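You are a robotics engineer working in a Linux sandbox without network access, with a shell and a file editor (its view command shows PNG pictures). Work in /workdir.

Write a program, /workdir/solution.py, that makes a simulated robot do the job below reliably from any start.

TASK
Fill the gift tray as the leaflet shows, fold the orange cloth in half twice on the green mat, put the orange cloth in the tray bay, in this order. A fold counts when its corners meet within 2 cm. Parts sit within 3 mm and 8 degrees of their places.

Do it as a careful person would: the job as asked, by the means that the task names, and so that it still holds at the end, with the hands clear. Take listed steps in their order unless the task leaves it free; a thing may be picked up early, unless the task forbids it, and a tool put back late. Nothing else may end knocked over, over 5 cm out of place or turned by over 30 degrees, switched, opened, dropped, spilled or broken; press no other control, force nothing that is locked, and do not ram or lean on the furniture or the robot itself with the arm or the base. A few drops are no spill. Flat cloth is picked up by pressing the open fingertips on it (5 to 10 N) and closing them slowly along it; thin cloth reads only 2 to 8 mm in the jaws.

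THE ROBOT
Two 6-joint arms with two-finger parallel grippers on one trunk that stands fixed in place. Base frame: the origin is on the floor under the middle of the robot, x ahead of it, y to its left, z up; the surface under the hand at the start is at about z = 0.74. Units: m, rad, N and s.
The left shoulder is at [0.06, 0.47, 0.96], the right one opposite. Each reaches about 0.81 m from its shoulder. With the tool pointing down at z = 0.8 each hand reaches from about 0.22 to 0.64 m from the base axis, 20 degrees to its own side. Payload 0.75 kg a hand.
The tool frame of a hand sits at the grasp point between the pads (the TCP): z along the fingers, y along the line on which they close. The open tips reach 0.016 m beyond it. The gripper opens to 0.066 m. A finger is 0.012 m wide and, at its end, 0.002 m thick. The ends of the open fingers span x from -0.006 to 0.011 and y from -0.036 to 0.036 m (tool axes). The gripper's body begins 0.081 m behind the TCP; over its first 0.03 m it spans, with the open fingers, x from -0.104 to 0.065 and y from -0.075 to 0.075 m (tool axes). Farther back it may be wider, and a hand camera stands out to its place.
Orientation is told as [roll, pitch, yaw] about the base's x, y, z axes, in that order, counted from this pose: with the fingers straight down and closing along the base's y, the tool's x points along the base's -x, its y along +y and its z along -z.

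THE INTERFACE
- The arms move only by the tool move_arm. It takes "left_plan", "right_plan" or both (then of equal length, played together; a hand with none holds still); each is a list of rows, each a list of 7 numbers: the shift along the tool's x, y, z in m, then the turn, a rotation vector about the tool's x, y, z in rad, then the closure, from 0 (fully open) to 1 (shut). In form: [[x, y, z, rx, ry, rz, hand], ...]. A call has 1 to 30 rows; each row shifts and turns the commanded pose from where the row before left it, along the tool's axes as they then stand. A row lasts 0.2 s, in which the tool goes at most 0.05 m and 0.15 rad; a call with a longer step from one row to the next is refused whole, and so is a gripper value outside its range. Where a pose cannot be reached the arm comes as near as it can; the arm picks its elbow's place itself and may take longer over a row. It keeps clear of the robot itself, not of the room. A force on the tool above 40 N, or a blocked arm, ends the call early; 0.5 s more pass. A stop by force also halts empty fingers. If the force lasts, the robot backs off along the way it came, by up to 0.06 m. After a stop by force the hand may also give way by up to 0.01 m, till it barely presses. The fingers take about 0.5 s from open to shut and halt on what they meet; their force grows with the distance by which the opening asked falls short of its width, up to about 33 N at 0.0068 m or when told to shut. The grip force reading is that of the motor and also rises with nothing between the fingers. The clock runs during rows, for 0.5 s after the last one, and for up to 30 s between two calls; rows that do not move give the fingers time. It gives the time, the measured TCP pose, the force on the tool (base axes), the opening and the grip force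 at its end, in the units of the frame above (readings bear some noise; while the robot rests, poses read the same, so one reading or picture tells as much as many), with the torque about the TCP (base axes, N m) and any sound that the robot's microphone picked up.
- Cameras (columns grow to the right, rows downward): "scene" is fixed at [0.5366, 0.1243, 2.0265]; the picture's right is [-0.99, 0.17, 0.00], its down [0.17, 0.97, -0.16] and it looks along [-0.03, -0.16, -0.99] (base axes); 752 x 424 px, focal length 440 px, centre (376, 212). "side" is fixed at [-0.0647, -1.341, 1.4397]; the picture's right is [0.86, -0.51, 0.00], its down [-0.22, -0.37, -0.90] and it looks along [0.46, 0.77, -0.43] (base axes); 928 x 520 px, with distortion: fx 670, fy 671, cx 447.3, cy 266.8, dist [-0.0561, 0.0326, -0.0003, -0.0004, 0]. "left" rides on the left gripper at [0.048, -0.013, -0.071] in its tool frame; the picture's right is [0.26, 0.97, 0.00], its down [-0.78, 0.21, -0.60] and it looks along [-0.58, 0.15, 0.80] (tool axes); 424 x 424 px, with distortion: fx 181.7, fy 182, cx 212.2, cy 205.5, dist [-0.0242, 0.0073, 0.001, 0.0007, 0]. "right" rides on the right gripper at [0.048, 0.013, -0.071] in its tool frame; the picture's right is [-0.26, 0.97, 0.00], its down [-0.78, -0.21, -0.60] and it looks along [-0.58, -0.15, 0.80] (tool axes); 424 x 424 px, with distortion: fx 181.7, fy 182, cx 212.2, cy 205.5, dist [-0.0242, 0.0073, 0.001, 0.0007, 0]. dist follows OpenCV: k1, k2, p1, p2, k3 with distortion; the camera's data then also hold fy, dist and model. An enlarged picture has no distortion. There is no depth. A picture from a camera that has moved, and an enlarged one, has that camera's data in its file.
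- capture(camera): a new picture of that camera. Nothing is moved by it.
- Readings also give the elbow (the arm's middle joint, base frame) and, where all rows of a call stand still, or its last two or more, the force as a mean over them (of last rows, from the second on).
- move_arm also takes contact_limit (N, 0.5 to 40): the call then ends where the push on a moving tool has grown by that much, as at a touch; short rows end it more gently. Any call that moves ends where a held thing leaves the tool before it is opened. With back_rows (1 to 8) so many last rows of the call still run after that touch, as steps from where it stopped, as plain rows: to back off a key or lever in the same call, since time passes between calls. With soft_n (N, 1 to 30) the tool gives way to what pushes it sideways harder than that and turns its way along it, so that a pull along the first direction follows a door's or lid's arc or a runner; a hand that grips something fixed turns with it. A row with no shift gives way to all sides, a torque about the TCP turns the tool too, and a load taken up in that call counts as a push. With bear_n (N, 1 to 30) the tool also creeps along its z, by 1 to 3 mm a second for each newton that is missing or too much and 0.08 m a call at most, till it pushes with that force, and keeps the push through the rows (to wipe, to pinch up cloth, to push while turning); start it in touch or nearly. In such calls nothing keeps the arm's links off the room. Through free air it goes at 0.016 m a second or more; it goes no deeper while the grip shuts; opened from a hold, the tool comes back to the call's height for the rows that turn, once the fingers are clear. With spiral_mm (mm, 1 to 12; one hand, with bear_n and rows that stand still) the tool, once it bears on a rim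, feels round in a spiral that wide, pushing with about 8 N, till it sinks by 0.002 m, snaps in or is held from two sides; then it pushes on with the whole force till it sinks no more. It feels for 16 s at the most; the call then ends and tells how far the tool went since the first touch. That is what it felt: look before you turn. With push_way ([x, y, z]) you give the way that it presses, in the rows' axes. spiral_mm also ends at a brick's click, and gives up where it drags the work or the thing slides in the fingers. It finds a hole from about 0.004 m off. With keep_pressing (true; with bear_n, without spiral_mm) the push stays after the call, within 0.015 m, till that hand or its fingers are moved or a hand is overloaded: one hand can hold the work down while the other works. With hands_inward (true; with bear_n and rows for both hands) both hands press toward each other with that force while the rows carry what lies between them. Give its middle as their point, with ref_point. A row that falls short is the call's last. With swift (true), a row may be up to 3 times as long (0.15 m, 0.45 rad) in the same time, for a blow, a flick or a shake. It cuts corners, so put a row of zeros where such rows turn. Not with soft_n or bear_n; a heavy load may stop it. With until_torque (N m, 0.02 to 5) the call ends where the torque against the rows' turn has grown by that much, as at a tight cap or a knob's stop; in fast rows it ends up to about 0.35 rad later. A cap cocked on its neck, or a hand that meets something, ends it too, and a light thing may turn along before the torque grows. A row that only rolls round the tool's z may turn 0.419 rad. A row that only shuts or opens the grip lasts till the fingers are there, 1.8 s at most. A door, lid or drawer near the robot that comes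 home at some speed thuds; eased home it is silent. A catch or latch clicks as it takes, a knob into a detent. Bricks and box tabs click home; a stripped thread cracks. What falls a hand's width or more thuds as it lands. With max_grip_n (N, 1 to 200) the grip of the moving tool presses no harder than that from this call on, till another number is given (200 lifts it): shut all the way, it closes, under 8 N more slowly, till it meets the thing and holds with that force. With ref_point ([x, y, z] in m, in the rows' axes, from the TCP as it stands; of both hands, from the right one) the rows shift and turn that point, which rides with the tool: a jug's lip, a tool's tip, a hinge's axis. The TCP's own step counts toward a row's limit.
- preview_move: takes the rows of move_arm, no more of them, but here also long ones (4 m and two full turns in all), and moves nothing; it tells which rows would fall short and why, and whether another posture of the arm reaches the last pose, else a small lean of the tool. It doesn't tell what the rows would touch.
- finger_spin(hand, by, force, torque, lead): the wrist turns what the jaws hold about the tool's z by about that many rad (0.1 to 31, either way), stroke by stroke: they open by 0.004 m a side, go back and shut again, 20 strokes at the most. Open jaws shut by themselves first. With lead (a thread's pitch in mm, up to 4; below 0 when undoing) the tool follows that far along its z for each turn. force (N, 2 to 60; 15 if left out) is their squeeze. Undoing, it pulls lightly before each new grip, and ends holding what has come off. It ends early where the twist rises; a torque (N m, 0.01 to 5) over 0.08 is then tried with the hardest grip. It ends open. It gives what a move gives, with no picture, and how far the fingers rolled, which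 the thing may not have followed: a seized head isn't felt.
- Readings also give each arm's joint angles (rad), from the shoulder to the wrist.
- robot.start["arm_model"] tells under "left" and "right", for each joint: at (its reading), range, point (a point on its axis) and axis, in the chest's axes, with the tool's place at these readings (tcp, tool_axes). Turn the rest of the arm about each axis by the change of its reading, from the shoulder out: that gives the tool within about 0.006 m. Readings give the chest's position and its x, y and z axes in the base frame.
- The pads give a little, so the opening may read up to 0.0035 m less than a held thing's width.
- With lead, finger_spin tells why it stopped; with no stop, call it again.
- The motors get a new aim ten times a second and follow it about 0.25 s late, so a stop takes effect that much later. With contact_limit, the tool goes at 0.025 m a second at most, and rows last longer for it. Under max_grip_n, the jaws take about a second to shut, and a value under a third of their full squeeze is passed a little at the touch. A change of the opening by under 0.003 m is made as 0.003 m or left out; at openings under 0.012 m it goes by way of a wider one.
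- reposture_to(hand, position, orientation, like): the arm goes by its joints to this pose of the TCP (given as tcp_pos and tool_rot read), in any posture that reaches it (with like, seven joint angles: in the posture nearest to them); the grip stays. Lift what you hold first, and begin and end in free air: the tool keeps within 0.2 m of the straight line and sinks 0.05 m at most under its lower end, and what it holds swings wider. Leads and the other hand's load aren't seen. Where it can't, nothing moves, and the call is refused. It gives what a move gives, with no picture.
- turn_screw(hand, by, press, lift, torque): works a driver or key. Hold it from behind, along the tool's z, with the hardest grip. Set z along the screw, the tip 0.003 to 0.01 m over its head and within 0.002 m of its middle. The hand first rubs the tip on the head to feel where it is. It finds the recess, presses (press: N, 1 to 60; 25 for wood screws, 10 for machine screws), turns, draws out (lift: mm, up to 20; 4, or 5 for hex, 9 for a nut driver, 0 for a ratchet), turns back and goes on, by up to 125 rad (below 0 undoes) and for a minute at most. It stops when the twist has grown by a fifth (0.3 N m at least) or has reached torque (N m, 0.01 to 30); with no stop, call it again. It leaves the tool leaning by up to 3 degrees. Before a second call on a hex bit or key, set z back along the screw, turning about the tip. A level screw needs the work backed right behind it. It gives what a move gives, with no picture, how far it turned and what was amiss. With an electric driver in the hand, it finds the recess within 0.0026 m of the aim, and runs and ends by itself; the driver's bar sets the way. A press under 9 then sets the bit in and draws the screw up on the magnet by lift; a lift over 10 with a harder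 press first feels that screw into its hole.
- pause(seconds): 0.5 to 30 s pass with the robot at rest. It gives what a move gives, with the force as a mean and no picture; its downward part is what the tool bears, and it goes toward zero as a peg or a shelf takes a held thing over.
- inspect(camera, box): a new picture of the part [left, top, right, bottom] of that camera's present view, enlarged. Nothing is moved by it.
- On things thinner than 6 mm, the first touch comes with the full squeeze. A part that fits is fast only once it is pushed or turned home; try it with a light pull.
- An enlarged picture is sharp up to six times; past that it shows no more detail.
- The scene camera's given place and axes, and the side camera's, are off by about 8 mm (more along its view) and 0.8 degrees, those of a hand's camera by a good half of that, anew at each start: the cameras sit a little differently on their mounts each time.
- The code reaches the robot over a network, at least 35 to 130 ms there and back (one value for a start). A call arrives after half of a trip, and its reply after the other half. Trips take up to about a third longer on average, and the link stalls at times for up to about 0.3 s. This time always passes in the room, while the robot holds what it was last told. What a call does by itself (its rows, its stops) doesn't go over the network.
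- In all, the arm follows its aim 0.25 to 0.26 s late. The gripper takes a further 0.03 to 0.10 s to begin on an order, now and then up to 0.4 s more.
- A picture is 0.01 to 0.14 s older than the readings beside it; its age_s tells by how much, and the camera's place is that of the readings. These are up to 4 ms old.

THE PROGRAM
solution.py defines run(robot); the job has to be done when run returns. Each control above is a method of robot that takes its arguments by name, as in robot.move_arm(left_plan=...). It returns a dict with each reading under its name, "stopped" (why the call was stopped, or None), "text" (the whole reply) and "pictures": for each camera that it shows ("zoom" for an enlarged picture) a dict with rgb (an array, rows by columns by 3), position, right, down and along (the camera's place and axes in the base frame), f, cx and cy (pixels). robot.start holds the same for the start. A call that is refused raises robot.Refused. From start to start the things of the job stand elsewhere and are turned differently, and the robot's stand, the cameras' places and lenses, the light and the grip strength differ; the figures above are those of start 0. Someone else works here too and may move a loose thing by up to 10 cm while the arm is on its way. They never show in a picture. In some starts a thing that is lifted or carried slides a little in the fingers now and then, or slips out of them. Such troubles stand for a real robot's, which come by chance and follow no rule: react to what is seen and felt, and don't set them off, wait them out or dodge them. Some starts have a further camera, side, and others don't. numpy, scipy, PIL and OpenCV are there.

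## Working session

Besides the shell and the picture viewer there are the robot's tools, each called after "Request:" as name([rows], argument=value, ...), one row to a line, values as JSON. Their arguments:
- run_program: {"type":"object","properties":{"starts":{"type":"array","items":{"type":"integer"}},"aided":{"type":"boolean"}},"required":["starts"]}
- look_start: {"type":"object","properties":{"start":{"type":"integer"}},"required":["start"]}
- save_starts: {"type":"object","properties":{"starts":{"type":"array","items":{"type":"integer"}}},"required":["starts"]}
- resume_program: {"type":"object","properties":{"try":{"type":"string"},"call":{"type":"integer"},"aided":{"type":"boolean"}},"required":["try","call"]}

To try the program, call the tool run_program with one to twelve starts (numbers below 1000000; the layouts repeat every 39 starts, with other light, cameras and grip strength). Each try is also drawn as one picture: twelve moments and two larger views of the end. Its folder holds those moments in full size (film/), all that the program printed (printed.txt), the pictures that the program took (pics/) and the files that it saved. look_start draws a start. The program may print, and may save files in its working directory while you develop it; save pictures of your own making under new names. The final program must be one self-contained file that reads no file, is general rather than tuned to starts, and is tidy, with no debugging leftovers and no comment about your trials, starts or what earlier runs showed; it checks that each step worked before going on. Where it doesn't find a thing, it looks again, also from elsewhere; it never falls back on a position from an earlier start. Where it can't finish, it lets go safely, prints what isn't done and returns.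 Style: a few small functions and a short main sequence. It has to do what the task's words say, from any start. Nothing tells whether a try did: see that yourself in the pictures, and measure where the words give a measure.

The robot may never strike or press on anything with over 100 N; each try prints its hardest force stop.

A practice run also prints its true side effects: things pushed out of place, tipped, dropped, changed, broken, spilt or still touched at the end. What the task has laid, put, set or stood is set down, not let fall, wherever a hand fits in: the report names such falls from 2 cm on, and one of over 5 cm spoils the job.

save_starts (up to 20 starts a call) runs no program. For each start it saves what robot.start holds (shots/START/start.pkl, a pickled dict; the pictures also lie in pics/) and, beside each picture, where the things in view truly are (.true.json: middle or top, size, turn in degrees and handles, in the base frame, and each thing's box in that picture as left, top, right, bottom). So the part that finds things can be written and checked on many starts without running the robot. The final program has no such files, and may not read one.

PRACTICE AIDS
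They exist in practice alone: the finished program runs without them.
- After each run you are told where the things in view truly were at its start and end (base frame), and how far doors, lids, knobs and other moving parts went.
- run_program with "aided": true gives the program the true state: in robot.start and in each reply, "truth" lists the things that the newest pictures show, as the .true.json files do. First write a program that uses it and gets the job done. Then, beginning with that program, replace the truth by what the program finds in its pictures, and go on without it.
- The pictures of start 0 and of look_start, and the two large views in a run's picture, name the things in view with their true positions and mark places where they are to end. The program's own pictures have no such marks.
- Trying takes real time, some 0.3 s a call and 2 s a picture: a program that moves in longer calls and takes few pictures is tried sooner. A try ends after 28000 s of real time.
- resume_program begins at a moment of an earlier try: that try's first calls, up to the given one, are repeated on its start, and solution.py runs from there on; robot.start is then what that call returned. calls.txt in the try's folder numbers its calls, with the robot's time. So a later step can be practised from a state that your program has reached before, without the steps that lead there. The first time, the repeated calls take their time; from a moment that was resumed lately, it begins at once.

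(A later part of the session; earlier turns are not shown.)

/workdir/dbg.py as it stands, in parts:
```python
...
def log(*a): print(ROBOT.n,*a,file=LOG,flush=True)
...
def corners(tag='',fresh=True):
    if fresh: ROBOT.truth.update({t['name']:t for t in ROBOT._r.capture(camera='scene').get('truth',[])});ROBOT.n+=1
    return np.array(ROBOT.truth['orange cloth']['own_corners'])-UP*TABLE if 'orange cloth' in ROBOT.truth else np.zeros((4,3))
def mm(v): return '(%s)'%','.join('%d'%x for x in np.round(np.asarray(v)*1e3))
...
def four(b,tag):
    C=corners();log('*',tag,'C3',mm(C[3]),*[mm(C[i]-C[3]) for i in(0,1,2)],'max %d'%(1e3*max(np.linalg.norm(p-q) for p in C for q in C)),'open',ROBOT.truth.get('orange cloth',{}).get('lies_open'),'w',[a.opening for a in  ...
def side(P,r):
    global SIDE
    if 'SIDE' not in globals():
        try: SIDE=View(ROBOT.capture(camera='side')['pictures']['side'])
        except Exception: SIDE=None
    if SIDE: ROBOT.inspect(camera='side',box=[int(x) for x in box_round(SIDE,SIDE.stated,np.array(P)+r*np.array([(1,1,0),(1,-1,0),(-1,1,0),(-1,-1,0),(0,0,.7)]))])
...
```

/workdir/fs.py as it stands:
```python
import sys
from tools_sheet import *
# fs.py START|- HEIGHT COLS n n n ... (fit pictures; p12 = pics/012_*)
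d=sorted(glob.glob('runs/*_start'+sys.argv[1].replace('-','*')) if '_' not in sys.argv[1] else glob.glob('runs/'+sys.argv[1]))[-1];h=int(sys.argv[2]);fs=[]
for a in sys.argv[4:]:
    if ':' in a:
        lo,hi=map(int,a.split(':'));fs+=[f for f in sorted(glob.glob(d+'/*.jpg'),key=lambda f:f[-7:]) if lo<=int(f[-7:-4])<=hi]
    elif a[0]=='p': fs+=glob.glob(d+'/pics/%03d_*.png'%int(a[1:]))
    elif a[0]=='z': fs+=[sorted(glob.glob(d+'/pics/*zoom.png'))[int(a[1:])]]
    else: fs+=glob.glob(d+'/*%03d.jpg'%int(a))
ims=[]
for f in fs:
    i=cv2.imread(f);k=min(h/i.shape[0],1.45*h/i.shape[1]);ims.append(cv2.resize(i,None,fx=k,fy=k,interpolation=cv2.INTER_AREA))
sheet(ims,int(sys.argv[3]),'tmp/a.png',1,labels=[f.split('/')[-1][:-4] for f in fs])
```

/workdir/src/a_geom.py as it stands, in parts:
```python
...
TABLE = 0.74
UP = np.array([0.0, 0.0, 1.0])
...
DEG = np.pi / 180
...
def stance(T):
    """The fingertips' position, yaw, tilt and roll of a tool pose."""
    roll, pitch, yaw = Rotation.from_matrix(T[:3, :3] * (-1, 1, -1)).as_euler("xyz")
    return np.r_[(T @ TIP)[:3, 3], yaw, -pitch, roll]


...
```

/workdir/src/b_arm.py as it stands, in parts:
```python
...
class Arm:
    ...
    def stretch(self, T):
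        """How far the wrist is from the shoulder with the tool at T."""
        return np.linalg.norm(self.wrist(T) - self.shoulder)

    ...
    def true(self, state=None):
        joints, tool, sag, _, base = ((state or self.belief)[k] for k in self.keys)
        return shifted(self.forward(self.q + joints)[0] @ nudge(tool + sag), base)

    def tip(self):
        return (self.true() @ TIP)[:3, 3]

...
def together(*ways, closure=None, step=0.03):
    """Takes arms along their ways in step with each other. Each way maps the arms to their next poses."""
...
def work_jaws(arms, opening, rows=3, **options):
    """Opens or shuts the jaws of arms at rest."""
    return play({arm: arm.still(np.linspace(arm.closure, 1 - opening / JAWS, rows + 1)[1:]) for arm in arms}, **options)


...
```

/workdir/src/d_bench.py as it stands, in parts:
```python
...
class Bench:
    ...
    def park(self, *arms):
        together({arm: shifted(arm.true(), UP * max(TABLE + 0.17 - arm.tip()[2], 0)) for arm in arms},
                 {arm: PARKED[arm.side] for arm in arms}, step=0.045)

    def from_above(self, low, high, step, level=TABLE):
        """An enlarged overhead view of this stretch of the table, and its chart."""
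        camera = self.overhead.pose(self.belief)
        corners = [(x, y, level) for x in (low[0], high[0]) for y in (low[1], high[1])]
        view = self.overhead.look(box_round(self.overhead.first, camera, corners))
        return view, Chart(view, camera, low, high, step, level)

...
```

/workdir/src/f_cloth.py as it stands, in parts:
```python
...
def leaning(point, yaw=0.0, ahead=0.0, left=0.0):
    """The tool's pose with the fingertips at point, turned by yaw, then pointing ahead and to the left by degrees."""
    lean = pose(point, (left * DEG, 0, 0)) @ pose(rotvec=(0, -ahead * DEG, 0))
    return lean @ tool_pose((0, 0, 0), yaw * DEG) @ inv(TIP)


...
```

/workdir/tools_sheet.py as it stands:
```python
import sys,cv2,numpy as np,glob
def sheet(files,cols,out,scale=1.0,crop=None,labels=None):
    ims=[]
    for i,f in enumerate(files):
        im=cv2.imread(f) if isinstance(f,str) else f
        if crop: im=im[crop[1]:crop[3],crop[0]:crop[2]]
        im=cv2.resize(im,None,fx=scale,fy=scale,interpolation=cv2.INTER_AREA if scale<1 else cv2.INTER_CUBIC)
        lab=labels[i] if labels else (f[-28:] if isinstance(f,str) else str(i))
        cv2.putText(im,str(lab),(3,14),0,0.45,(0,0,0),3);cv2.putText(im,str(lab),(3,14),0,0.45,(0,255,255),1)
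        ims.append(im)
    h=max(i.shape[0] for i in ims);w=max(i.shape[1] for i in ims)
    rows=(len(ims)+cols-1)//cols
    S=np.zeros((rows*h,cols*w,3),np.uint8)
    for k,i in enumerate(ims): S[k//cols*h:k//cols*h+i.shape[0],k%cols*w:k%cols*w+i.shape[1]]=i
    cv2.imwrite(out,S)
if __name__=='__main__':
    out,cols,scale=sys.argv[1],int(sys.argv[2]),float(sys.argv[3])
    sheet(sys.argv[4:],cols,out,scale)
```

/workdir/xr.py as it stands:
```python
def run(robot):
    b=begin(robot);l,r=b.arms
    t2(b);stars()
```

```bash
cd /workdir; cat dbg.py v1.py y5.py y8.py mk.sh rs.sh; cat sp.py | head -50; cat off.py
```

```text
import pickle,time
np.set_printoptions(suppress=True,linewidth=200)
NAMES={'incense stand':'stand','blue powder jar':'blue jar','brass bell':'bell','green powder jar':'green jar','brass candlestick':'candlestick','white candle':'candle','stubby incense stick':'stick'}
def draw(view,fit,scale=1):
    im=cv2.resize(view.rgb[:,:,::-1],None,fx=scale,fy=scale,interpolation=cv2.INTER_CUBIC)
    ok=getattr(fit,'on_edge',np.zeros(len(fit.outline.pixels),bool))
    for u,o in zip(fit.outline.pixels,ok): cv2.circle(im,tuple(((u*scale-.5)*16).astype(int)),12,(255,255,0) if o else (255,0,255),-1,cv2.LINE_AA,4)
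    return im
class Counted:
    def __init__(s,robot,start=None,n=0): s._r=robot;s.start=start or robot.start;s.n=n;s.Refused=robot.Refused;s.truth={t['name']:t for t in robot.start.get('truth',[])}
    def __getattr__(s,k):
        if k.startswith('__'): raise AttributeError(k)
        f=getattr(s._r,k)
        def g(**kw):
            s.n+=1;r=f(**kw);s.truth.update({t['name']:t for t in r.get('truth',[])})
            if r.get('stopped'): log('STOP',r['stopped'][:70],mm(r['left_tcp_pos']),mm(r['right_tcp_pos']))
            if k=='move_arm' and not r.get('stopped') and any(w in r['text'] for w in('short','could not','reach')): log('STOP? ',' | '.join(l for l in r['text'].split('\n') if any(w in l for w in('short','could not','reach')))[:330])
            return r
        return g
    def __getstate__(s): return dict(n=s.n)
    def __setstate__(s,d): s.__dict__.update(d)
LOG=open('log.txt','w');ROBOT=None
def log(*a): print(ROBOT.n,*a,file=LOG,flush=True)
def nm(b): return 'h%d'%b.index if hasattr(b,'index') else getattr(b,'name',None) or (b.keys[0] if b.keys else 'fing')
_sight=Bench.sight
def sight(s,arm,*a,**k):
    before=arm.true();out=_sight(s,arm,*a,**k);v,F=s.last;d=six(inv(before)@arm.true());s.last=None
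    cv2.imwrite('fit%03d.jpg'%ROBOT.n,draw(v,F,1.5))
    log('sight',arm.side[0],' '.join('%s%.1f(%d)'%(nm(b)[:7],F.support[b],F.counts[b]) for b in F.support if F.counts[b]),'d',(d[:3]*1e3).round(1),(d[3:]/DEG).round(1),'tip',(arm.tip()*1e3).round(1),'AMISS '+str([nm(b) for b in out]) if out else '')
    return out
Bench.sight=sight
def cp(bench,tag=''):
    """state for a resumed try"""
    import copy
    first=bench.overhead.first;slim=copy.copy(first);slim.rgb=slim.smooth=None;bench.overhead.first=slim
    reps=[a.__dict__.pop('reply',None) for a in bench.arms]
    import io
    class P(pickle.Pickler):
        def persistent_id(s,o): return o.__name__ if isinstance(o,type) and o.__name__ in globals() and globals()[o.__name__] is o and o.__module__==Bench.__module__ else None
        def reducer_override(s,o):
            if type(o).__module__==Bench.__module__ and not isinstance(o,type):
                return (type(o).__new__ if False else __import__('copyreg')._reconstructor,(type(o),dict if isinstance(o,dict) else object,{} if isinstance(o,dict) else None),dict(n=o.n) if isinstance(o,Counted) else o.__dict__,None,iter(o.items()) if isinstance(o,dict) else None)
            return NotImplemented
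    with open('cp_%d.pkl'%ROBOT.n,'wb') as f: P(f).dump(bench)
    bench.overhead.first=first;log('checkpoint',tag)
    for a,r in zip(bench.arms,reps): a.reply=r
def begin(robot):
    global ROBOT
    if 'CP' not in globals():
        ROBOT=Counted(robot);return Bench(ROBOT)
    import base64,zlib,io
    class U(pickle.Unpickler):
        def persistent_load(s,k): return globals()[k]
    bench=U(io.BytesIO(zlib.decompress(base64.b64decode(CP)))).load();ROBOT=bench.robot
    ROBOT.__init__(robot,n=ROBOT.n);return bench

def corners(tag='',fresh=True):
    if fresh: ROBOT.truth.update({t['name']:t for t in ROBOT._r.capture(camera='scene').get('truth',[])});ROBOT.n+=1
    return np.array(ROBOT.truth['orange cloth']['own_corners'])-UP*TABLE if 'orange cloth' in ROBOT.truth else np.zeros((4,3))
def mm(v): return '(%s)'%','.join('%d'%x for x in np.round(np.asarray(v)*1e3))
def pairs(b,tag):
    C=corners();log('*',tag,'right',mm((C[1]+C[2])/2),mm(C[1]-C[2]),'left',mm((C[0]+C[3])/2),mm(C[0]-C[3]),'w',[a.opening for a in b.arms]);return C
def four(b,tag):
    C=corners();log('*',tag,'C3',mm(C[3]),*[mm(C[i]-C[3]) for i in(0,1,2)],'max %d'%(1e3*max(np.linalg.norm(p-q) for p in C for q in C)),'open',ROBOT.truth.get('orange cloth',{}).get('lies_open'),'w',[a.opening for a in b.arms]);return C
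def side(P,r):
    global SIDE
    if 'SIDE' not in globals():
        try: SIDE=View(ROBOT.capture(camera='side')['pictures']['side'])
        except Exception: SIDE=None
    if SIDE: ROBOT.inspect(camera='side',box=[int(x) for x in box_round(SIDE,SIDE.stated,np.array(P)+r*np.array([(1,1,0),(1,-1,0),(-1,1,0),(-1,-1,0),(0,0,.7)]))])
def stars():
    LOG.flush();print(''.join(l[:(340 if 'STOP?' in l else 150)].rstrip()+'\n' for l in open('log.txt') if 'STOP' in l or 'again' in l or '*' in l or 'WRIST' in l),end='')
_rows=Arm.rows
def rows_checked(a,path,closures):
    q=a.q;low=9;far=0
    for T in path: q=a.solve(T,q);low=min(low,q[4]);far=max(far,a.stretch(T))
    if low<15*DEG or abs(q[[3,5]]).max()>165*DEG or far>REACH+.012: log('WRIST',a.side,round(low/DEG),round(far,3),np.round(q/DEG))
    return _rows(a,path,closures)
Arm.rows=rows_checked

RN={v:k for k,v in NAMES.items()}
def true_off(b,part,base=None):
    T=ROBOT.truth
    if RN[part.name] not in T: return ''
    t=T[RN[part.name]];tr=T['red-lined gift tray'];w=part.name if part.name in WELLS else SOCKETS[part.name][0]
    home=carry(pose(tr['centre'],UP*(tr['yaw']+90)*DEG),(WELL_X,WELLS[w][0],0))
    z=t['foot_top_z'][0]-TABLE-WELL_FLOOR-(0 if part.name in WELLS else SOCKETS[part.name][1])
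    return 'T%s%d'%(mm(np.r_[(np.array(t['centre'])-home)[:2],z]),t['tilt'])
def tray_state(b):
    corners();log('*','tray',*[n[:5]+true_off(b,p)[1:] for n,p in b.parts.items()])

def ear(b,tag):
    C=corners()+UP*TABLE;t=b.left.tip();log('*',tag,'tip',mm(t-UP*TABLE),'C1',mm(C[1]-t),'C2',mm(C[2]-t),'C3',mm(C[3][:2]),'C0',mm(C[0]-C[3]),[a.opening for a in b.arms])
def d12(b,tag):
    C=corners();log('*',tag,'tip',mm(b.right.tip()-UP*TABLE),'C2',mm(C[2]),'C1-C2',mm(C[1]-C[2]),'C3',mm(C[3][:2]),'C0-C3',mm(C[0]-C[3]))
def sailtest(b,ways):
    r=b.right;e=r.tip()*(1,1,0)+UP*TABLE;log('*',np.round(stance(r.true())[3:]/DEG))
    for x,y,z,ahead in ways:
        T=reaching(r,e+(x,y,z),90*DEG,90*DEG,ahead);r.go(T,step=.012);d12(b,str(np.round(stance(T)[3:]/DEG)));side([e+(-.09,0,.03)],.09)
def hang(b,ways,r0=.13):
    r=b.right
    for x,y,z,yaw,ahead,left in ways:
        T=leaning((x,y,TABLE+z),yaw,ahead,left);r.go(T,step=.012);d12(b,'%d %.2f'%(yaw,r.stretch(T)));side([(.39,y+.06,TABLE+.04)],r0)
def headed(p,heading,roll,pitch): return pose(p,UP*heading*DEG)@leaning((0,0,0),roll,pitch)
def swing(b,ways):
    r=b.right
    together(*[{r:leaning((x,y,TABLE+z),yaw,ahead,left)} for x,y,z,yaw,ahead,left in ways],step=.015)
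    d12(b,'%d %.2f'%(ways[-1][3],r.stretch(r.true())));side([(.39,ways[-1][1]+.04,TABLE+.05)],.12)
def peekl(b,heading):
    l=b.left;K=corners()[2]+UP*TABLE;u=np.array([np.cos(heading*DEG),np.sin(heading*DEG),0])
    for back,up in((.08,.05),(.03,.02)):
        l.go(headed(K-back*u+UP*up,heading,195,45),0,step=.04);l.look()
    l.go(headed(K-.1*u+UP*.08,heading,195,45),step=.04)
def t2(b):
    l=b.left
    together(*[{l:headed((.33,y,.96),h,r,p)} for y,h,r,p in((.35,-30,-65,0),(.28,-55,-110,20),(.2,-55,-165,35))],closure=0,step=.045)
    swing(b,[(.44,-.06,.06,90,0,-5),(.435,-.11,.11,85,0,-12),(.42,-.14,.16,55,0,0),(.41,-.14,.18,15,0,0)])
    swing(b,[(.41,-.125,.18,-20,0,0)])
    swing(b,[(.41,-.11,.175,-45,0,0)]);peekl(b,-50)
    swing(b,[(.42,-.10,.17,-70,0,0)]);peekl(b,-65)
    swing(b,[(.43,-.09,.16,-90,0,0)])
def fold1(b):
    crease(b);s=take_by_crease(b);cp(b,"pinched %.3f"%s);lay_down(b,s,.445,.145);pairs(b,"laid");cp(b,"fold1")
def fold2(b):
    scoop(b);cp(b,'scooped');flip(b)
def flip(b):
    b.corner=turn_over(b);let_fall(b,b.corner);b.from_above((.24,-.17),(.52,.14),.01);cp(b,'fold2')
def bay(b,**k):
    take_by_fold(b,**k);cp(b,'loop');draw_into_bay(b);four(b,'BAY');x,y=b.belief['tray'][:2];b.from_above((x-.16,y-.13),(x+.1,y+.13),.01)
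def run(robot):
    b=begin(robot);b.park(*b.arms);b.survey()
    x,y=b.belief['tray'][:2]
    for p,yaw,tilt in(((.32,y,.93),0,10),((.38,y+.17,.9),60,0)):
        b.right.go(tool_pose(p,yaw*DEG,tilt*DEG),step=.045);b.sight(b.right)
    try:
        for name in ORDER: cp(b,name);set_part(b,b.parts[name])
        b.park(b.right);cp(b,'filled');fold1(b);fold2(b);bay(b)
    except Trouble as e: print(e)
    stars()
#!/bin/bash
# usage: [CP=runs/NNN_startS/cp_N.pkl] ./mk.sh files...   (debug build)
cat src/[a-y]_*.py dbg.py "$@" > solution.py
[ -n "$CP" ] && python3 -c "import zlib,base64;print('CP=',repr(base64.b64encode(zlib.compress(open('$CP','rb').read()))))" >> solution.py
python3 -m py_compile solution.py
#!/bin/bash
# usage: ./rs.sh runs/NNN_startS/cp_N.pkl 'python statements' [extra files]
printf 'def run(robot):\n    b=begin(robot);l,r=b.arms\n    %s\n' "$2" > xr.py
CP=$1 ./mk.sh "${@:3}" xr.py
import sys
from tools_sheet import *
run=sys.argv[1];h=int(sys.argv[2]);cols=int(sys.argv[3]);pat=sys.argv[4];sel=sys.argv[5] if len(sys.argv)>5 else ':'
if run=='-': run=sorted(glob.glob('runs/*'))[-1][5:8]
fs=[]
for d in sorted(glob.glob(f'runs/{run}*')):
    z=sorted(f for p in pat.split('+') for f in glob.glob(d+f'/pics/*{p}.png')+glob.glob(d+f'/{p}*.png'))
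    fs+=[z[i] for i in eval(sel) if -len(z)<=i<len(z)] if ',' in sel else eval('z[%s]'%sel)
ims=[]
for f in fs:
    i=cv2.imread(f);k=min(h/i.shape[0],1.45*h/i.shape[1]);ims.append(cv2.resize(i,None,fx=k,fy=k,interpolation=cv2.INTER_AREA))
sheet(ims,cols,'tmp/a.png',1,labels=[f[14:].replace('/pics','').replace('.png','') for f in fs]);print(len(fs))
import pickle,numpy as np
exec(open('src/a_geom.py').read());exec(open('src/b_arm.py').read());exec(open('src/c_chart.py').read());exec(open('src/d_bench.py').read());exec(open('src/e_parts.py').read());exec(open('src/f_cloth.py').read())
np.set_printoptions(suppress=True,linewidth=200,precision=3)
class R: start=pickle.load(open('shots/1/start.pkl','rb'))
B=Belief();L,Rr=[Arm(R,B,s) for s in('left','right')]
def boxp(x,y,z): return np.array([(a,b,c) for a in np.linspace(*x,7) for b in np.linspace(*y,7) for c in np.linspace(*z,5)])
BODY=np.vstack([boxp((-.028,.028),(-.075,.075),(-.081,-.115)),boxp((-.104,.035),(-.04,.04),(-.081,-.111)),boxp((-.13,.035),(-.04,.04),(-.11,-.17)),boxp((.035,.07),(-.03,.03),(-.06,-.1)),boxp((-.025,.025),(-.042,.042),(-.04,-.081))])
def check(l,r):
    a,b=carry(l,BODY),carry(r,BODY);q=[arm.solve(T,arm.comfortable(T)) for arm,T in((L,l),(Rr,r))]
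    print('gap %d low %d %d stretch %.3f %.3f'%(1e3*np.linalg.norm(a[:,None]-b[None],axis=-1).min(),1e3*(a[:,2].min()-TABLE),1e3*(b[:,2].min()-TABLE),L.stretch(l),Rr.stretch(r)),np.round(q[0]/DEG)[3:],np.round(q[1]/DEG)[3:])
def track(ways,ql,qr):
    """ways: list of (left pose,right pose)"""
    prev=None
    for l,r in ways:
        lo=[9,9];gap=9;st=[0,0]
        if prev:
            n=max(len(between(prev[0],l,.02)),len(between(prev[1],r,.02)));P=zip(between(prev[0],l,.02,n),between(prev[1],r,.02,n))
        else: P=[(l,r)]
        for a,b in P:
            ql,qr=L.solve(a,ql),Rr.solve(b,qr);lo=np.minimum(lo,[ql[4],qr[4]]);st=np.maximum(st,[L.stretch(a),Rr.stretch(b)])
            A,Bb=carry(a,BODY),carry(b,BODY);gap=min(gap,np.linalg.norm(A[:,None]-Bb[None],axis=-1).min())
        print('gap %d low %d %d stretch %.3f %.3f q5 %d %d'%(1e3*gap,1e3*(A[:,2].min()-TABLE),1e3*(Bb[:,2].min()-TABLE),*st,*(lo/DEG)),np.round(ql/DEG)[3:],np.round(qr/DEG)[3:]);prev=l,r
```

```bash
cd /workdir; sed -n '/^def gather/,$p' old/f_cloth_v2.py
```

```text
def gather(arm, jaws, opening, height):
    """Comes down open and shuts while the hand moves so that one finger stays put. jaws gives the hand's poses."""
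    above = jaws(opening, 0.02)
    arm.follow(between(arm.true(), above, 0.015) + between(above, jaws(opening, height), 0.004))
    openings = np.r_[np.linspace(opening, 0, 12)[1:], 0, 0]
    arm.follow([jaws(width, height) for width in openings], 1 - openings / JAWS)
    return has_cloth(arm)


def lift_end(bench, sheet, end):
    """The left hand takes the right end of the crease and lifts it, so that a finger fits under the near corner."""
    arm, end = bench.left, np.r_[end[:2], TABLE] + (-0.002, -0.005, 0)

    def jaws(opening, height):
        return leaning(end + (-0.2 * opening, 0, height), 90, -8, -26) @ pose((0, -opening / 2, 0))

    arm.go(leaning(end + (0, 0.1, 0.1), 0, 0, -10), step=0.045)
    hover(bench, lambda: {arm: jaws(0.04, 0)}, sheet, 0.04)
    arm.feel_table(shifted(jaws(0.04, 0), (0.04, 0.06, 0)))
    for height in (0.013, 0.009, 0.004):
        arm.go(jaws(0.04, 0.04), 1 - 0.04 / JAWS, step=0.015)
        if gather(arm, jaws, 0.04, height):
            arm.go(leaning(end + (-0.012, 0.01, 0.09), 90, 0, -22), step=0.012)
            return
        log('* end missed', arm.opening, mm(arm.tip()), arm.force)
        work_jaws([arm], 0.02, 1)
    raise Trouble("the end of the doubled cloth could not be taken")


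def outmost(bench, guess, way):
    """The cloth's corner that points this way, as the right hand's camera shows it on the level of guess, or None."""
    arm = bench.right
    chart = Chart(arm.look(), arm.pose(bench.belief), guess - 0.07, guess + 0.07, 0.001, guess[2])
    points = chart.largest(is_warm(chart.rgb), 0.003)
    if len(points) > 300:
        corner = points[np.argmax(points @ way)]
        if chart.seen[np.linalg.norm(chart.points - corner, axis=-1) < 0.005].all():
            return corner


def scoop(bench, corner, opening=0.05):
    """The right hand slides one finger under the lifted corner and takes both layers."""
    arm, rays = bench.right, []

    def low_finger(x, y, height, opening=opening):
        return leaning((corner[0] + x, corner[1] + y, TABLE + height), 90, 46) @ pose((0, -opening / 2, 0))

    arm.go(leaning((0.3, -0.25, 0.92), 45, 25, -5), 1 - opening / JAWS, step=0.045)
    for place, step in (((-0.04, -0.03, 0.06), 0.04), ((-0.035, 0.03, 0.03), 0.015)):
        arm.go(low_finger(*place), step=step)
        bench.sight(arm)
        point = outmost(bench, corner, (-1, -1, 0))
        if point is None:
            raise Trouble("the lifted corner of the cloth was not seen")
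        way = arm.pose(bench.belief)[:3, 3] - point
        rays.append((point, way / way[2]))
    (p, u), (q, v) = rays
    corner = (p + q + (u + v) * ((q - p) @ (u - v)) / ((u - v) @ (u - v) + 0.04)) / 2
    C = corners() + UP * TABLE; log('* tri', mm(corner - C[1]), 'C2', mm(C[2] - C[1]), 'z', mm(C[1:3, 2] - TABLE))
    arm.go(low_finger(-0.025, 0.02, 0.004), step=0.006)
    arm.go(low_finger(0.023, 0.02, 0.004), step=0.008)
    shares = np.r_[np.linspace(0.1, 1, 10), 1, 1]
    arm.follow([low_finger(0.023 + 0.003 * t, 0.02, 0.004 + 0.016 * t, opening * (1 - t)) for t in shares],
               1 - opening * (1 - shares) / JAWS)
    ear(bench, 'shut')


# Steps of the turn: how far short of the lower corner and how high the hands are, the right hand's yaw and lean
# ahead, and the left hand's yaw, lean ahead and lean to the left.
TURNING = [(0.16, 0.115, 215, 48, 10, 5, -42), (0.11, 0.07, 248, 45, 40, 0, -34), (0.06, 0.04, 266, 45, 70, 0, -28),
           (0.03, 0.026, 268, 45, 88, 0, -26)]


def turn_over(bench, dx=0.02):
    """Both hands draw the right end up and back, then pull it low over the rest till the corners meet."""
    left, right = bench.arms
    span, (x, y, _) = np.linalg.norm(left.tip() - right.tip()), right.tip()
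    log('* span %.3f' % span)

    def hands(x, y, height, yaw, ahead, *lean, rise=0.0, more=0.015):
        far = np.sqrt((span + more) ** 2 - rise ** 2)
        return {right: leaning((x, y, TABLE + height), yaw, ahead),
                left: leaning((x + far, y, TABLE + height + rise), *lean)}

    together(hands((x + 0.31) / 2, y - 0.015, 0.07, 115, 50, 65, 0, -35, rise=0.03, more=0.005),
             hands(0.31, (y - 0.135) / 2, 0.12, 150, 50, 30, 0, -42, rise=0.01, more=0.01),
             hands(0.305, -0.135, 0.155, 185, 50, 0, 12, -45), step=0.012)
    bench.robot.pause(seconds=1)
    ear(bench, 'hung'); side([right.tip() + (.06, 0, -.04)], .1)
    corner = np.array([0.315, 0.075, TABLE + 0.002])
    for back, *rest in TURNING:
        seen = outmost(bench, corner, (-1, 1, 0))
        corner = corner if seen is None else seen
        C = corners(); log('* C3', mm(C[3][:2]), mm(C[0] - C[3]), 'seen', seen is not None and mm((seen - C[3])[:2]))
        together(hands(corner[0] + dx, corner[1] - back, *rest), step=0.012)
    cp(bench, 'turned')
    return corner


def let_fall(bench, corner, dx=0.02, short=0.014):
    """The left hand lets go; the right one lays its corner on the lower one and draws back."""
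    left, right = bench.arms
    left.go(shifted(left.true(), (0, 0.015, -0.008)), step=0.008)
    work_jaws([left], 0.016, 1)
    far = left.tip(); side([far - (.04, 0, .01)], .09)
    together(*[{left: leaning(np.r_[far[:2], TABLE] + shift, 90, 0, -26)} for shift in
               ((0, 0, 0.06), (0, -0.045, 0.06), (0, -0.045, 0.02))], step=0.015); side([far - (.04, 0, .01)], .09)
    together(*[{left: leaning(np.r_[far[:2], TABLE] + shift, 90, 0, -26)} for shift in
               ((0, -0.01, 0.013), (0, 0.035, 0.013), (0, 0.035, 0.06))], step=0.008)
    bench.park(left)
    seen = outmost(bench, corner, (-1, 1, 0))
    corner = corner if seen is None else seen
    C = corners(); log('* C3', mm(C[3][:2]), mm(C[0] - C[3]), 'seen', seen is not None and mm((seen - C[3])[:2]))
    point = corner + (dx, -short, 0.016)
    right.go(leaning(point, 268, 45), step=0.006)
    ear(bench, 'laid'); side([right.tip() + (.06, 0, -.02)], .09); t = right.tip()
    work_jaws([right], 0.016, 1)
    right.go(shifted(right.true(), (-0.035, 0, 0.004)), step=0.01)
    together(*[{right: leaning(point + shift, yaw, ahead)} for shift, yaw, ahead in
               (((-0.01, 0, 0.14), 230, 20), ((0, -0.1, 0.2), 160, 10), ((-0.03, -0.2, 0.2), 90, 10))], step=0.04)
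    bench.park(right)
    C = four(bench, 'FOLD2'); log('* fell', mm((C[1] - t)[:2]), mm((C[2] - t)[:2]))


def take_by_fold(bench, along=0.73, inside=0.035, opening=0.05, height=-0.002):
    """The right hand pins the cloth behind its last fold and gathers the fold against that finger."""
    arm, sheet = bench.right, find_cloth(bench)
    cv2.imwrite('fit%03d.jpg' % ROBOT.n, draw(*bench.last)); bench.last = None
    points = sheet.points(bench.belief)
    fold = np.r_[points[2, 0] + along * (points[4, 0] - points[2, 0]), points[3, 1:]]

    def jaws(opening, height):
        return leaning(fold + (0, inside - opening / 2, height), 0, 10)

    arm.go(jaws(opening, 0.1), 1 - opening / JAWS, step=0.04)
    bench.sight(arm)
    gather(arm, jaws, opening, height)
    four(bench, 'shut')


def draw_into_bay(bench, height=0.038):
    """Draws the folded cloth over the tray's rim and lets go of it in the bay."""
    arm, start = bench.right, bench.right.tip()
    x, y, _ = carry(bench.where(bench.tray), (BAY_X + 0.045, TRAY_Y, 0))
    way = [(start[0], start[1] - 0.01, height), (x, y + 0.01, height), (x, y - 0.09, height), (x, y - 0.15, 0.02),
           (x, y - 0.185, 0.011)]
    together(*[{arm: leaning(UP * TABLE + point, 0, 10)} for point in way], step=0.012)
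    four(bench, 'drag')
    work_jaws([arm], 0.024, 1)
    arm.go(shifted(arm.true(), UP * 0.05), step=0.01)
    bench.park(arm)
```

```bash
cd /workdir; cat >> v1.py <<'E'
def sw(b,ways,pics=True):
    r=b.right
    together(*[{r:leaning((x,y,TABLE+z),yaw,ahead,left)} for x,y,z,yaw,ahead,left in ways],step=.015)
    C=corners();log('*',ways[-1][3],'R',mm(r.tip()-UP*TABLE),'C2',mm(C[2]),'12',mm(C[1]-C[2]),'C3',mm(C[3][:2]),'03',mm(C[0]-C[3]),'%.2f q5 %d'%(r.stretch(r.true()),r.q[4]/DEG))
    if pics: side([(.36,ways[-1][1]/2+.01,TABLE+.04)],.12)
def t3(b):
    r=b.right;log('*',np.round(stance(r.true())[3:]/DEG),mm(r.tip()))
    sw(b,[(.41,-.06,.06,90,0,-5),(.39,-.11,.11,85,0,-12),(.37,-.14,.16,55,0,0),(.36,-.14,.18,15,0,0)])
    sw(b,[(.36,-.125,.18,-20,0,0),(.36,-.11,.175,-45,0,0),(.37,-.10,.17,-70,0,0)])
    sw(b,[(.385,-.08,.155,-90,0,5)])
    sw(b,[(.40,-.05,.13,-90,0,15)])
    sw(b,[(.42,-.02,.10,-90,0,20)])
    sw(b,[(.435,.005,.06,-90,5,22)])
    sw(b,[(.44,.02,.02,-90,10,24)])
    work_jaws([r],.016,1);b.park(r);four(b,'F2');b.from_above((.22,-.17),(.52,.14),.01)
E
./rs.sh runs/120_start1/cp_195.pkl 't3(b);stars()' v1.py
```

```text
(no output)
```

Request:
resume_program(try="120_start1", call=195, aided=true)

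```text
start 1: the program ran to its end; ended at 313 s after 26 calls; force stops 0; side effects: none; picture: runs/124_start1/film.png
truly, at the start (base frame, m): incense stand middle [0.493, -0.096, 0.757], turned 58.0 degrees; blue powder jar middle [0.398, -0.11, 0.765], turned -89.0 degrees; brass bell middle [0.353, -0.034, 0.779], turned 152.0 degrees; green powder jar middle [0.579, -0.018, 0.765], turned -121.0 degrees; brass candlestick middle [0.477, -0.012, 0.763], turned -71.0 degrees; white candle middle [0.261, -0.127, 0.765], turned -165.0 degrees; stubby incense stick middle [0.26, -0.024, 0.758], turned -95.0 degrees; orange cloth middle [0.484, 0.206, 0.742], its own corners [[0.321, 0.377, 0.74], [0.307, 0.048, 0.74], [0.647, 0.033, 0.74], [0.661, 0.363, 0.74]], 100% lying open; green mat top [0.547, 0.02, 0.74], turned -90.0 degrees; tray bay top [0.365, -0.285, 0.745], turned -90.0 degrees; red-lined gift tray middle [0.396, -0.285, 0.752], turned -90.0 degrees
truly, at the end (base frame, m): incense stand middle [0.511, -0.191, 0.769], turned 57.0 degrees; blue powder jar middle [0.511, -0.232, 0.777], turned -80.0 degrees; brass bell middle [0.513, -0.283, 0.791], turned 151.0 degrees; green powder jar middle [0.511, -0.331, 0.777], turned 148.0 degrees; brass candlestick middle [0.512, -0.377, 0.775], turned -56.0 degrees; white candle middle [0.513, -0.377, 0.807], turned -166.0 degrees; stubby incense stick middle [0.512, -0.191, 0.792], turned -96.0 degrees; orange cloth middle [0.386, -0.012, 0.752], its own corners [[0.337, 0.092, 0.741], [0.343, -0.009, 0.746], [0.33, -0.011, 0.743], [0.33, 0.086, 0.74]], 22% lying open; green mat top [0.547, 0.02, 0.74], turned -90.0 degrees; tray bay top [0.365, -0.285, 0.745], turned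 -90.0 degrees; gold parcel middle [0.337, -0.675, 0.757], turned -85.0 degrees; wick packet middle [0.447, -0.675, 0.755], turned -93.0 degrees; teal box lid flap middle [0.412, -0.783, 0.741], turned to 0.0 degrees (shut 90.0, open 0.0); teal box left lid wing middle [0.276, -0.896, 0.741], turned to 0.0 degrees (shut 90.0, open 0.0); teal box lid middle [0.412, -0.899, 0.741], turned to 0.0 degrees (shut 90.0, open 0.0)
truly, parts that move: teal box lid flap turns from 90 (shut) to 0 (open) degrees: 0 at the start, 0 to 0 on the way, 0 at the end; teal box left lid wing turns from 90 (shut) to 0 (open) degrees: 0 at the start, 0 to 0 on the way, 0 at the end; teal box lid turns from 90 (shut) to 0 (open) degrees: 0 at the start, 0 to 0 on the way, 0 at the end
195 * [91.  7. -5.] (445,2,748)
197 * 15 R (361,-140,176) C2 (302,-205,64) 12 (-3,6,4) C3 (330,103) 03 (4,4,0) 0.48 q5 75
201 * -70 R (370,-102,170) C2 (315,-73,46) 12 (6,6,5) C3 (330,86) 03 (4,5,0) 0.51 q5 76
204 * -90 R (386,-79,157) C2 (339,-36,33) 12 (7,3,5) C3 (330,86) 03 (5,4,1) 0.51 q5 72
207 * -90 R (400,-51,131) C2 (344,-27,12) 12 (7,-1,4) C3 (330,86) 03 (6,4,2) 0.51 q5 60
210 * -90 R (421,-19,98) C2 (334,-22,8) 12 (12,-4,-2) C3 (330,86) 03 (6,4,0) 0.52 q5 55
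213 * -90 R (433,5,60) C2 (336,-16,1) 12 (15,-10,2) C3 (330,86) 03 (6,5,0) 0.53 q5 47
216 * -90 R (442,19,20) C2 (332,-13,5) 12 (12,3,0) C3 (330,86) 03 (7,6,3) 0.53 q5 35
220 * F2 C3 (330,86,0) (7,6,1) (13,-95,6) (0,-97,3) max 103 open 0.22 w [0.0196, 0.0157]
```

```bash
cd /workdir; python3 sp.py - 300 4 zoom
```

```text
8
```

View /workdir/tmp/a.png

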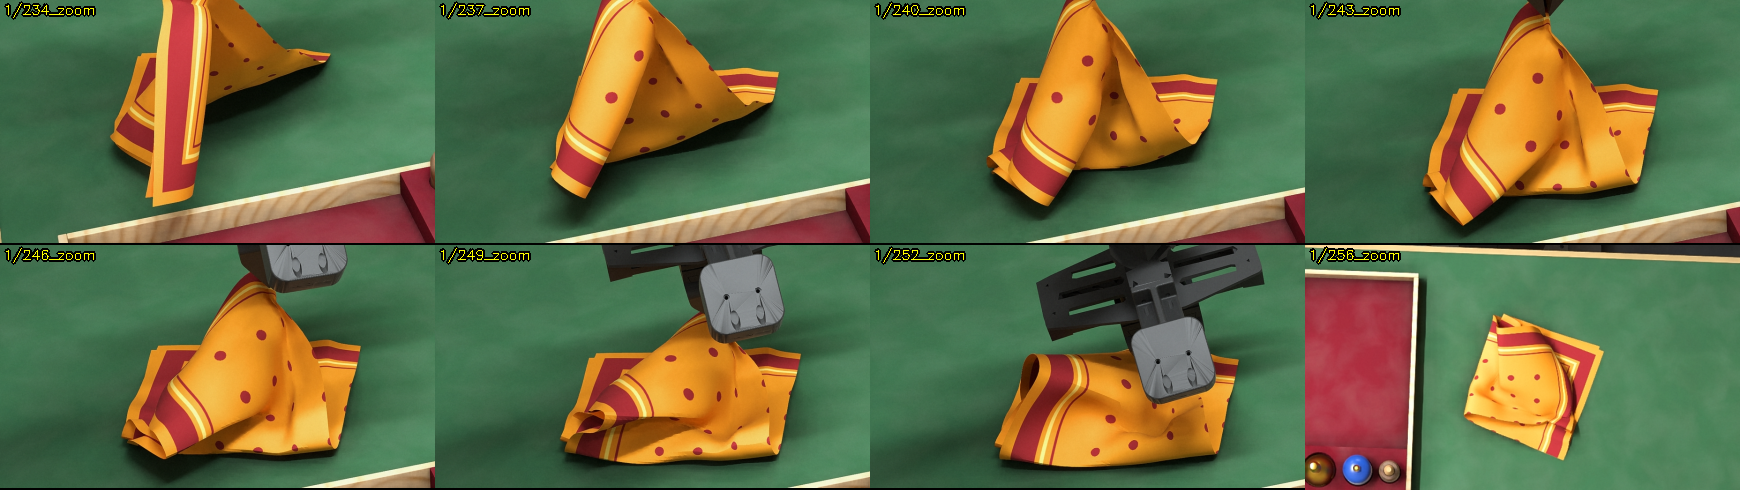

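```bash
cd /workdir; ls runs | grep -E '^05[0-9]' | tr '\n' ' '; ls runs/053_start*/ | head -30; cat runs/053*/printed.txt | head -40; ls -la --time-style=full-iso runs/053*/printed.txt x2*.py y*.py w*.py old | awk '{print $7,$9}' | sort | cut -c1-8,19- | tr '\n' ' '
```

```text
050_start30 051_start20 052_start15 052_start20 052_start27 052_start30 053_start20 053_start27 053_start30 054_start20 054_start30 055_start20 055_start27 055_start30 056_start30 057_start30 058_start30 059_start30 runs/053_start20/:
calls.txt
cp_24.pkl
cp_27.pkl
cp_32.pkl
cp_37.pkl
cp_49.pkl
film
film.png
fit01.png
fit02.png
fit03.png
fit04.png
fit05.png
pics
printed.txt
solution.py

runs/053_start27/:
calls.txt
cp_24.pkl
cp_27.pkl
cp_32.pkl
cp_37.pkl
cp_49.pkl
film
film.png
fit01.png
fit02.png
fit03.png
checkpoint pinched 24
   laid bottom 338 top 335 left [-2. -3. -2.] right [-8.  0. -1.] hands 282 Fy 6.5 -8.0 1.6 1.6
checkpoint laid 27
(90, 0, 40, 0) bottom 319,191 (-1,2,1) (-46,-288,11) (-55,-300,17) max 307
checkpoint 90 32
(120, 0, 70, 0) bottom 320,191 (0,4,1) (-71,-165,0) (-83,-174,0) max 196
(140, 0, 80, 0) bottom 320,191 (0,4,1) (-51,-98,0) (-62,-102,0) max 123
checkpoint 140 37
(180, 0, 25, 0) bottom 321,192 (3,6,1) (0,-15,7) (-9,-12,6) max 22
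end r t=73 [0.444 0.147 0.785] Fz 3.0 w 0.0016 23.4 
let go bottom 321,193 (4,5,1) (0,-7,1) (-12,2,0) max 16
checkpoint let go 49
checkpoint pinched 24
   laid bottom 338 top 336 left [-4. -7. -1.] right [ 0. -5. -1.] hands 282 Fy 6.2 -8.5 1.7 1.7
checkpoint laid 27
(90, 0, 40, 0) bottom 322,187 (2,6,1) (-42,-273,0) (-49,-294,2) max 304
checkpoint 90 32
(120, 0, 70, 0) bottom 322,187 (3,7,1) (-69,-170,0) (-82,-180,0) max 205
(140, 0, 80, 0) bottom 322,188 (4,6,1) (-47,-106,0) (-62,-99,1) max 124
checkpoint 140 37
(180, 0, 25, 0) bottom 323,188 (7,8,0) (2,-20,1) (5,10,1) max 30
end r t=75 [0.447 0.15  0.781] Fz 1.9 w 0.0019 33.2 
let go bottom 323,188 (7,7,1) (1,-22,1) (1,12,1) max 34
checkpoint let go 49
checkpoint pinched 24
   laid bottom 337 top 339 left [ 3.  1. -4.] right [-7. -1. -1.] hands 294 Fy 6.6 -7.8 1.5 1.5
checkpoint laid 27
(90, 0, 40, 0) bottom 315,189 (-4,-3,0) (-31,-282,4) (-42,-301,9) max 304
checkpoint 90 32
(120, 0, 70, 0) bottom 315,189 (-3,-2,0) (-61,-169,0) (-75,-185,0) max 200
(140, 0, 80, 0) bottom 315,190 (-2,-3,0) (-40,-82,1) (-59,-96,0) max 113
checkpoint 140 37
(180, 0, 25, 0) bottom 317,191 (1,-2,1) (24,18,5) (2,15,6) max 31
end r t=67 [0.446 0.151 0.781] Fz 3.8 w 0.0018 33.5 
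let go bottom 317,191 (0,-2,1) (27,22,0) (4,18,0) max 36
checkpoint let go 49
      01:58:52 x2r.py 03:50:55 x20.py 03:50:55 x20r.py 04:15:03 x21r.py 04:50:36 x21.py 04:50:36 x2.py 05:34:07 x23.py 05:42:40 x24.py 06:04:53 x25.py 06:10:36 x22.py 06:36:33 x26.py 06:45:24 x27.py 06:50:39 runs/053_start30/printed.txt 06:50:56 runs/053_start20/printed.txt 06:50:58 runs/053_start27/printed.txt 07:26:17 x28.py 07:58:06 x29.py 08:10:36 y1.py 08:20:17 y2.py 08:25:52 src1 08:36:56 y3.py 08:55:21 y4.py 09:14:02 y6.py 09:16:13 y7.py 09:31:40 y8.py 09:48:57 y9.py 11:28:02 w1.py 11:39:20 w2.py 11:48:57 w3.py 11:55:54 w4.py 12:16:02 w6.py 12:18:29 w5.py 12:31:41 f_cloth_v1.py 12:40:03 w7.py 12:48:35 w8.py 13:05:16 w9.py 13:15:12 . 13:15:12 f_cloth_v2.py 13:15:12 .. 13:29:06 y5.py 
```

```bash
cd /workdir; tail -60 runs/053_start20/solution.py | cut -c1-220; python3 fs.py 2>/dev/null; python3 - <<'E'
import glob,cv2,numpy as np
from tools_sheet import *
fs=sorted(glob.glob('runs/053_start20/pics/*'));print([f.split('/')[-1] for f in fs if f.endswith('png')])
E
```

```text
    P=Pair2(x);P.yaws={'left':s,'right':s};ins=(A-tip(l))@v+(tip(r)-B)@v;P.half=(.34-ins)/2+taut
    turn=90*DEG;n=np.array([-1.,0,0]);s0=np.array([XS,YS,0])-n*.215
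    P.go((P.c,P.ang,.19,0),(s0,turn,.19,0),step=.025)
    lay(P,s0,n,turn);x.v['ends']=[tip(l),tip(r)];o=r if keep is l else l
    close([o],.7,2);o.go(shifted(o.true(),UP*.08+n*.01));o.go(tool_pose([.25,.45*-s,1.0],s*30*DEG),step=.04)
    print('FOLD1',gaps(x.truth(),n,((3,0),(2,1))));x.cp('fold1')
    return True
def edges(x,tag):
    C=x.truth();L=lambda i,j:round(1e3*np.linalg.norm(C[i]-C[j]))
    print(tag,'bottom',L(0,1),'top',L(3,2),'left',((C[3]-C[0])*1e3).round(),'right',((C[2]-C[1])*1e3).round(),'hands %.0f'%(1e3*np.linalg.norm(tip(x.l)-tip(x.r))),'Fy',x.l.force[1],x.r.force[1],ws([x.l,x.r]))
def grip1(x,s=1):
    l,r=x.l,x.r;topcal(x);C=x.truth();u,v,yaw=axes(C);c=C.mean(0);c[2]=TABLE
    g=leaned(l,c+v*.02,yaw-90*DEG);l.go(shifted(g,UP*.09));x.calib(l,quiet=True)
    tuck(x,{l:g},.05,.008);park(x);C=x.truth();C[:,2]=TABLE
    A,B=extent(topmap(x,c),C.mean(0),v)
    both_go({l:tool_pose([.3,.35,.95],yaw+s*45*DEG),r:tool_pose([.3,-.3,.95],yaw+s*45*DEG)})
    G={l:toward(l,A-v*.022,yaw+s*90*DEG,yaw-90*DEG),r:toward(r,B+v*.022,yaw+s*90*DEG,yaw+90*DEG)}
    pressed(x,G,.042,2);x.v['ins']=(A-tip(l))@v+(tip(r)-B)@v;edges(x,'pinched');x.cp('pinched')
def hang1(x,taut,ys,way=LAY,pic=False,s=1):
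    P=Pair2(x);P.yaws={'left':s,'right':s};P.half=(.34-x.v['ins'])/2+taut
    turn=90*DEG;n=np.array([-1.,0,0]);s0=np.array([XS,ys,0])-n*way[-1][0]
    P.go((P.c,P.ang,.06,0),(P.c*.5+s0*.5,P.ang,.19,0),(s0,turn,.19,0),step=.025);pic and x.zoom('side',s0+UP*.82,.17)
    lay(P,s0,n,turn,way);edges(x,'   laid');pic and x.zoom('side',[XS+.07,ys,TABLE],.17);x.v['ends']=[tip(x.l),tip(x.r)]
def away(x,a):
    close([a],.7,2);a.go(shifted(a.true(),UP*.08));a.go(tool_pose([.25,.45*(1 if a is x.l else -1),1.0],0),step=.04)
XS,YS=.45,.02
LAY2=[(0,.158),(.05,.125),(.115,.07),(.17,.02),(.19,.006)]
def grip2(x):
    l,r=x.l,x.r;topcal(x);C=x.truth();u,v,yaw=axes(C);c=C.mean(0);c[2]=TABLE
    g=leaned(l,c+v*.02,yaw-90*DEG);l.go(shifted(g,UP*.09));x.calib(l,quiet=True)
    tuck(x,{l:g},.05,.008);park(x);C=x.truth();C[:,2]=TABLE
    A,B=extent(topmap(x,c),C.mean(0),v)
    G={l:leaned(l,A-v*.022,yaw-90*DEG),r:leaned(r,B+v*.022,yaw+90*DEG)}
    pressed(x,G,.042,2);x.v['ins']=(A-tip(l))@v+(tip(r)-B)@v;x.cp('pinched')
def hang2(x,taut=-.003,way=LAY2,skew=0):
    P=Pair(x);P.half=(.34-x.v['ins'])/2+taut
    turn=90*DEG;n=np.array([1.,0,0]);s0=np.array([XS,YS,0])-n*way[-1][0]
    P.go((P.c,P.ang,.06,0),(P.c*.5+s0*.5,P.ang,.19,0),(s0,turn,.19,0),step=.025)
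    lay(P,s0,n,turn,way);edges(x,'   laid');x.v['ends']=[tip(x.l),tip(x.r)];x.v['sw']=(0,0,.006,0)
def fin_pose(x,an,dr,h,ld):
    A,B=(np.r_[p[:2],TABLE] for p in x.v['ends']);O=(A+B)/2;R=np.linalg.norm(A-B)/2;rr=np.sqrt((R+dr)**2-(h-.008)**2)
    return toward(x.r,O+rr*np.array([-np.sin(an),-np.cos(an),0])+UP*h,90*DEG-an-ld)
def sw4(x,*ways,tag=True):
    a=x.r;path=[]
    for w in ways:
        w=np.array([w[0]*DEG,w[1]*MM,w[2]*MM,w[3]*DEG]);s=np.array(x.v['sw'])
        k=int(max(np.linalg.norm((w-s)[:3]*(.145,1,1))/.011,abs(w[0]+w[3]-s[0]-s[3])/.09))+1
        path+=[fin_pose(x,*(s+(w-s)*t)) for t in np.linspace(0,1,k+1)[1:]]
        x.v['sw']=tuple(w)
    a.play(a.rows(path,1))
    if a.reply['stopped']: print(a.reply['stopped'][:100])
    if tag: rep(x,str(ways[-1]))
def rep(x,tag,a=None):
    C=x.truth();d=(C-C[3])*1e3
    print(tag,'bottom %d,%d'%tuple(C[3,:2]*1e3),' '.join('(%d,%d,%d)'%(*d[i].round(),) for i in (0,1,2)),'max',round(1e3*max(np.linalg.norm(a-b) for a in C for b in C)))
def run(robot):
    x=X(robot);l,r=x.l,x.r;prep(x);grip2(x);hang2(x);x.cp('laid')
    sw4(x,(18,0,40,0),(90,0,40,0));away(x,l);x.cp('90');x.zoom('side',[.36,YS,.76],.15);sw4(x,(120,0,70,0));sw4(x,(140,0,80,0));x.cp('140')
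    l.go(tool_pose([.22,.3,.87],-70*DEG));l.robot.capture(camera='left');l.look([60,0,360,300])
    sw4(x,(162,0,45,0),(180,0,25,0));x.show(r,'end');letgo(x,r)
['000_left.png', '000_right.png', '000_scene.png', '000_side.png', '002_left.png', '003_right.png', '004_scene.png', '006_left.png', '019_scene.png', '020_zoom.png', '022_left.png', '023_right.png', '033_scene.png', '036_scene.png', '041_zoom.png', '043_scene.png', '045_scene.png', '047_left.png', '048_zoom.png', '051_scene.png', '056_scene.png', '057_scene.png', '058_zoom.png', '059_zoom.png']
```

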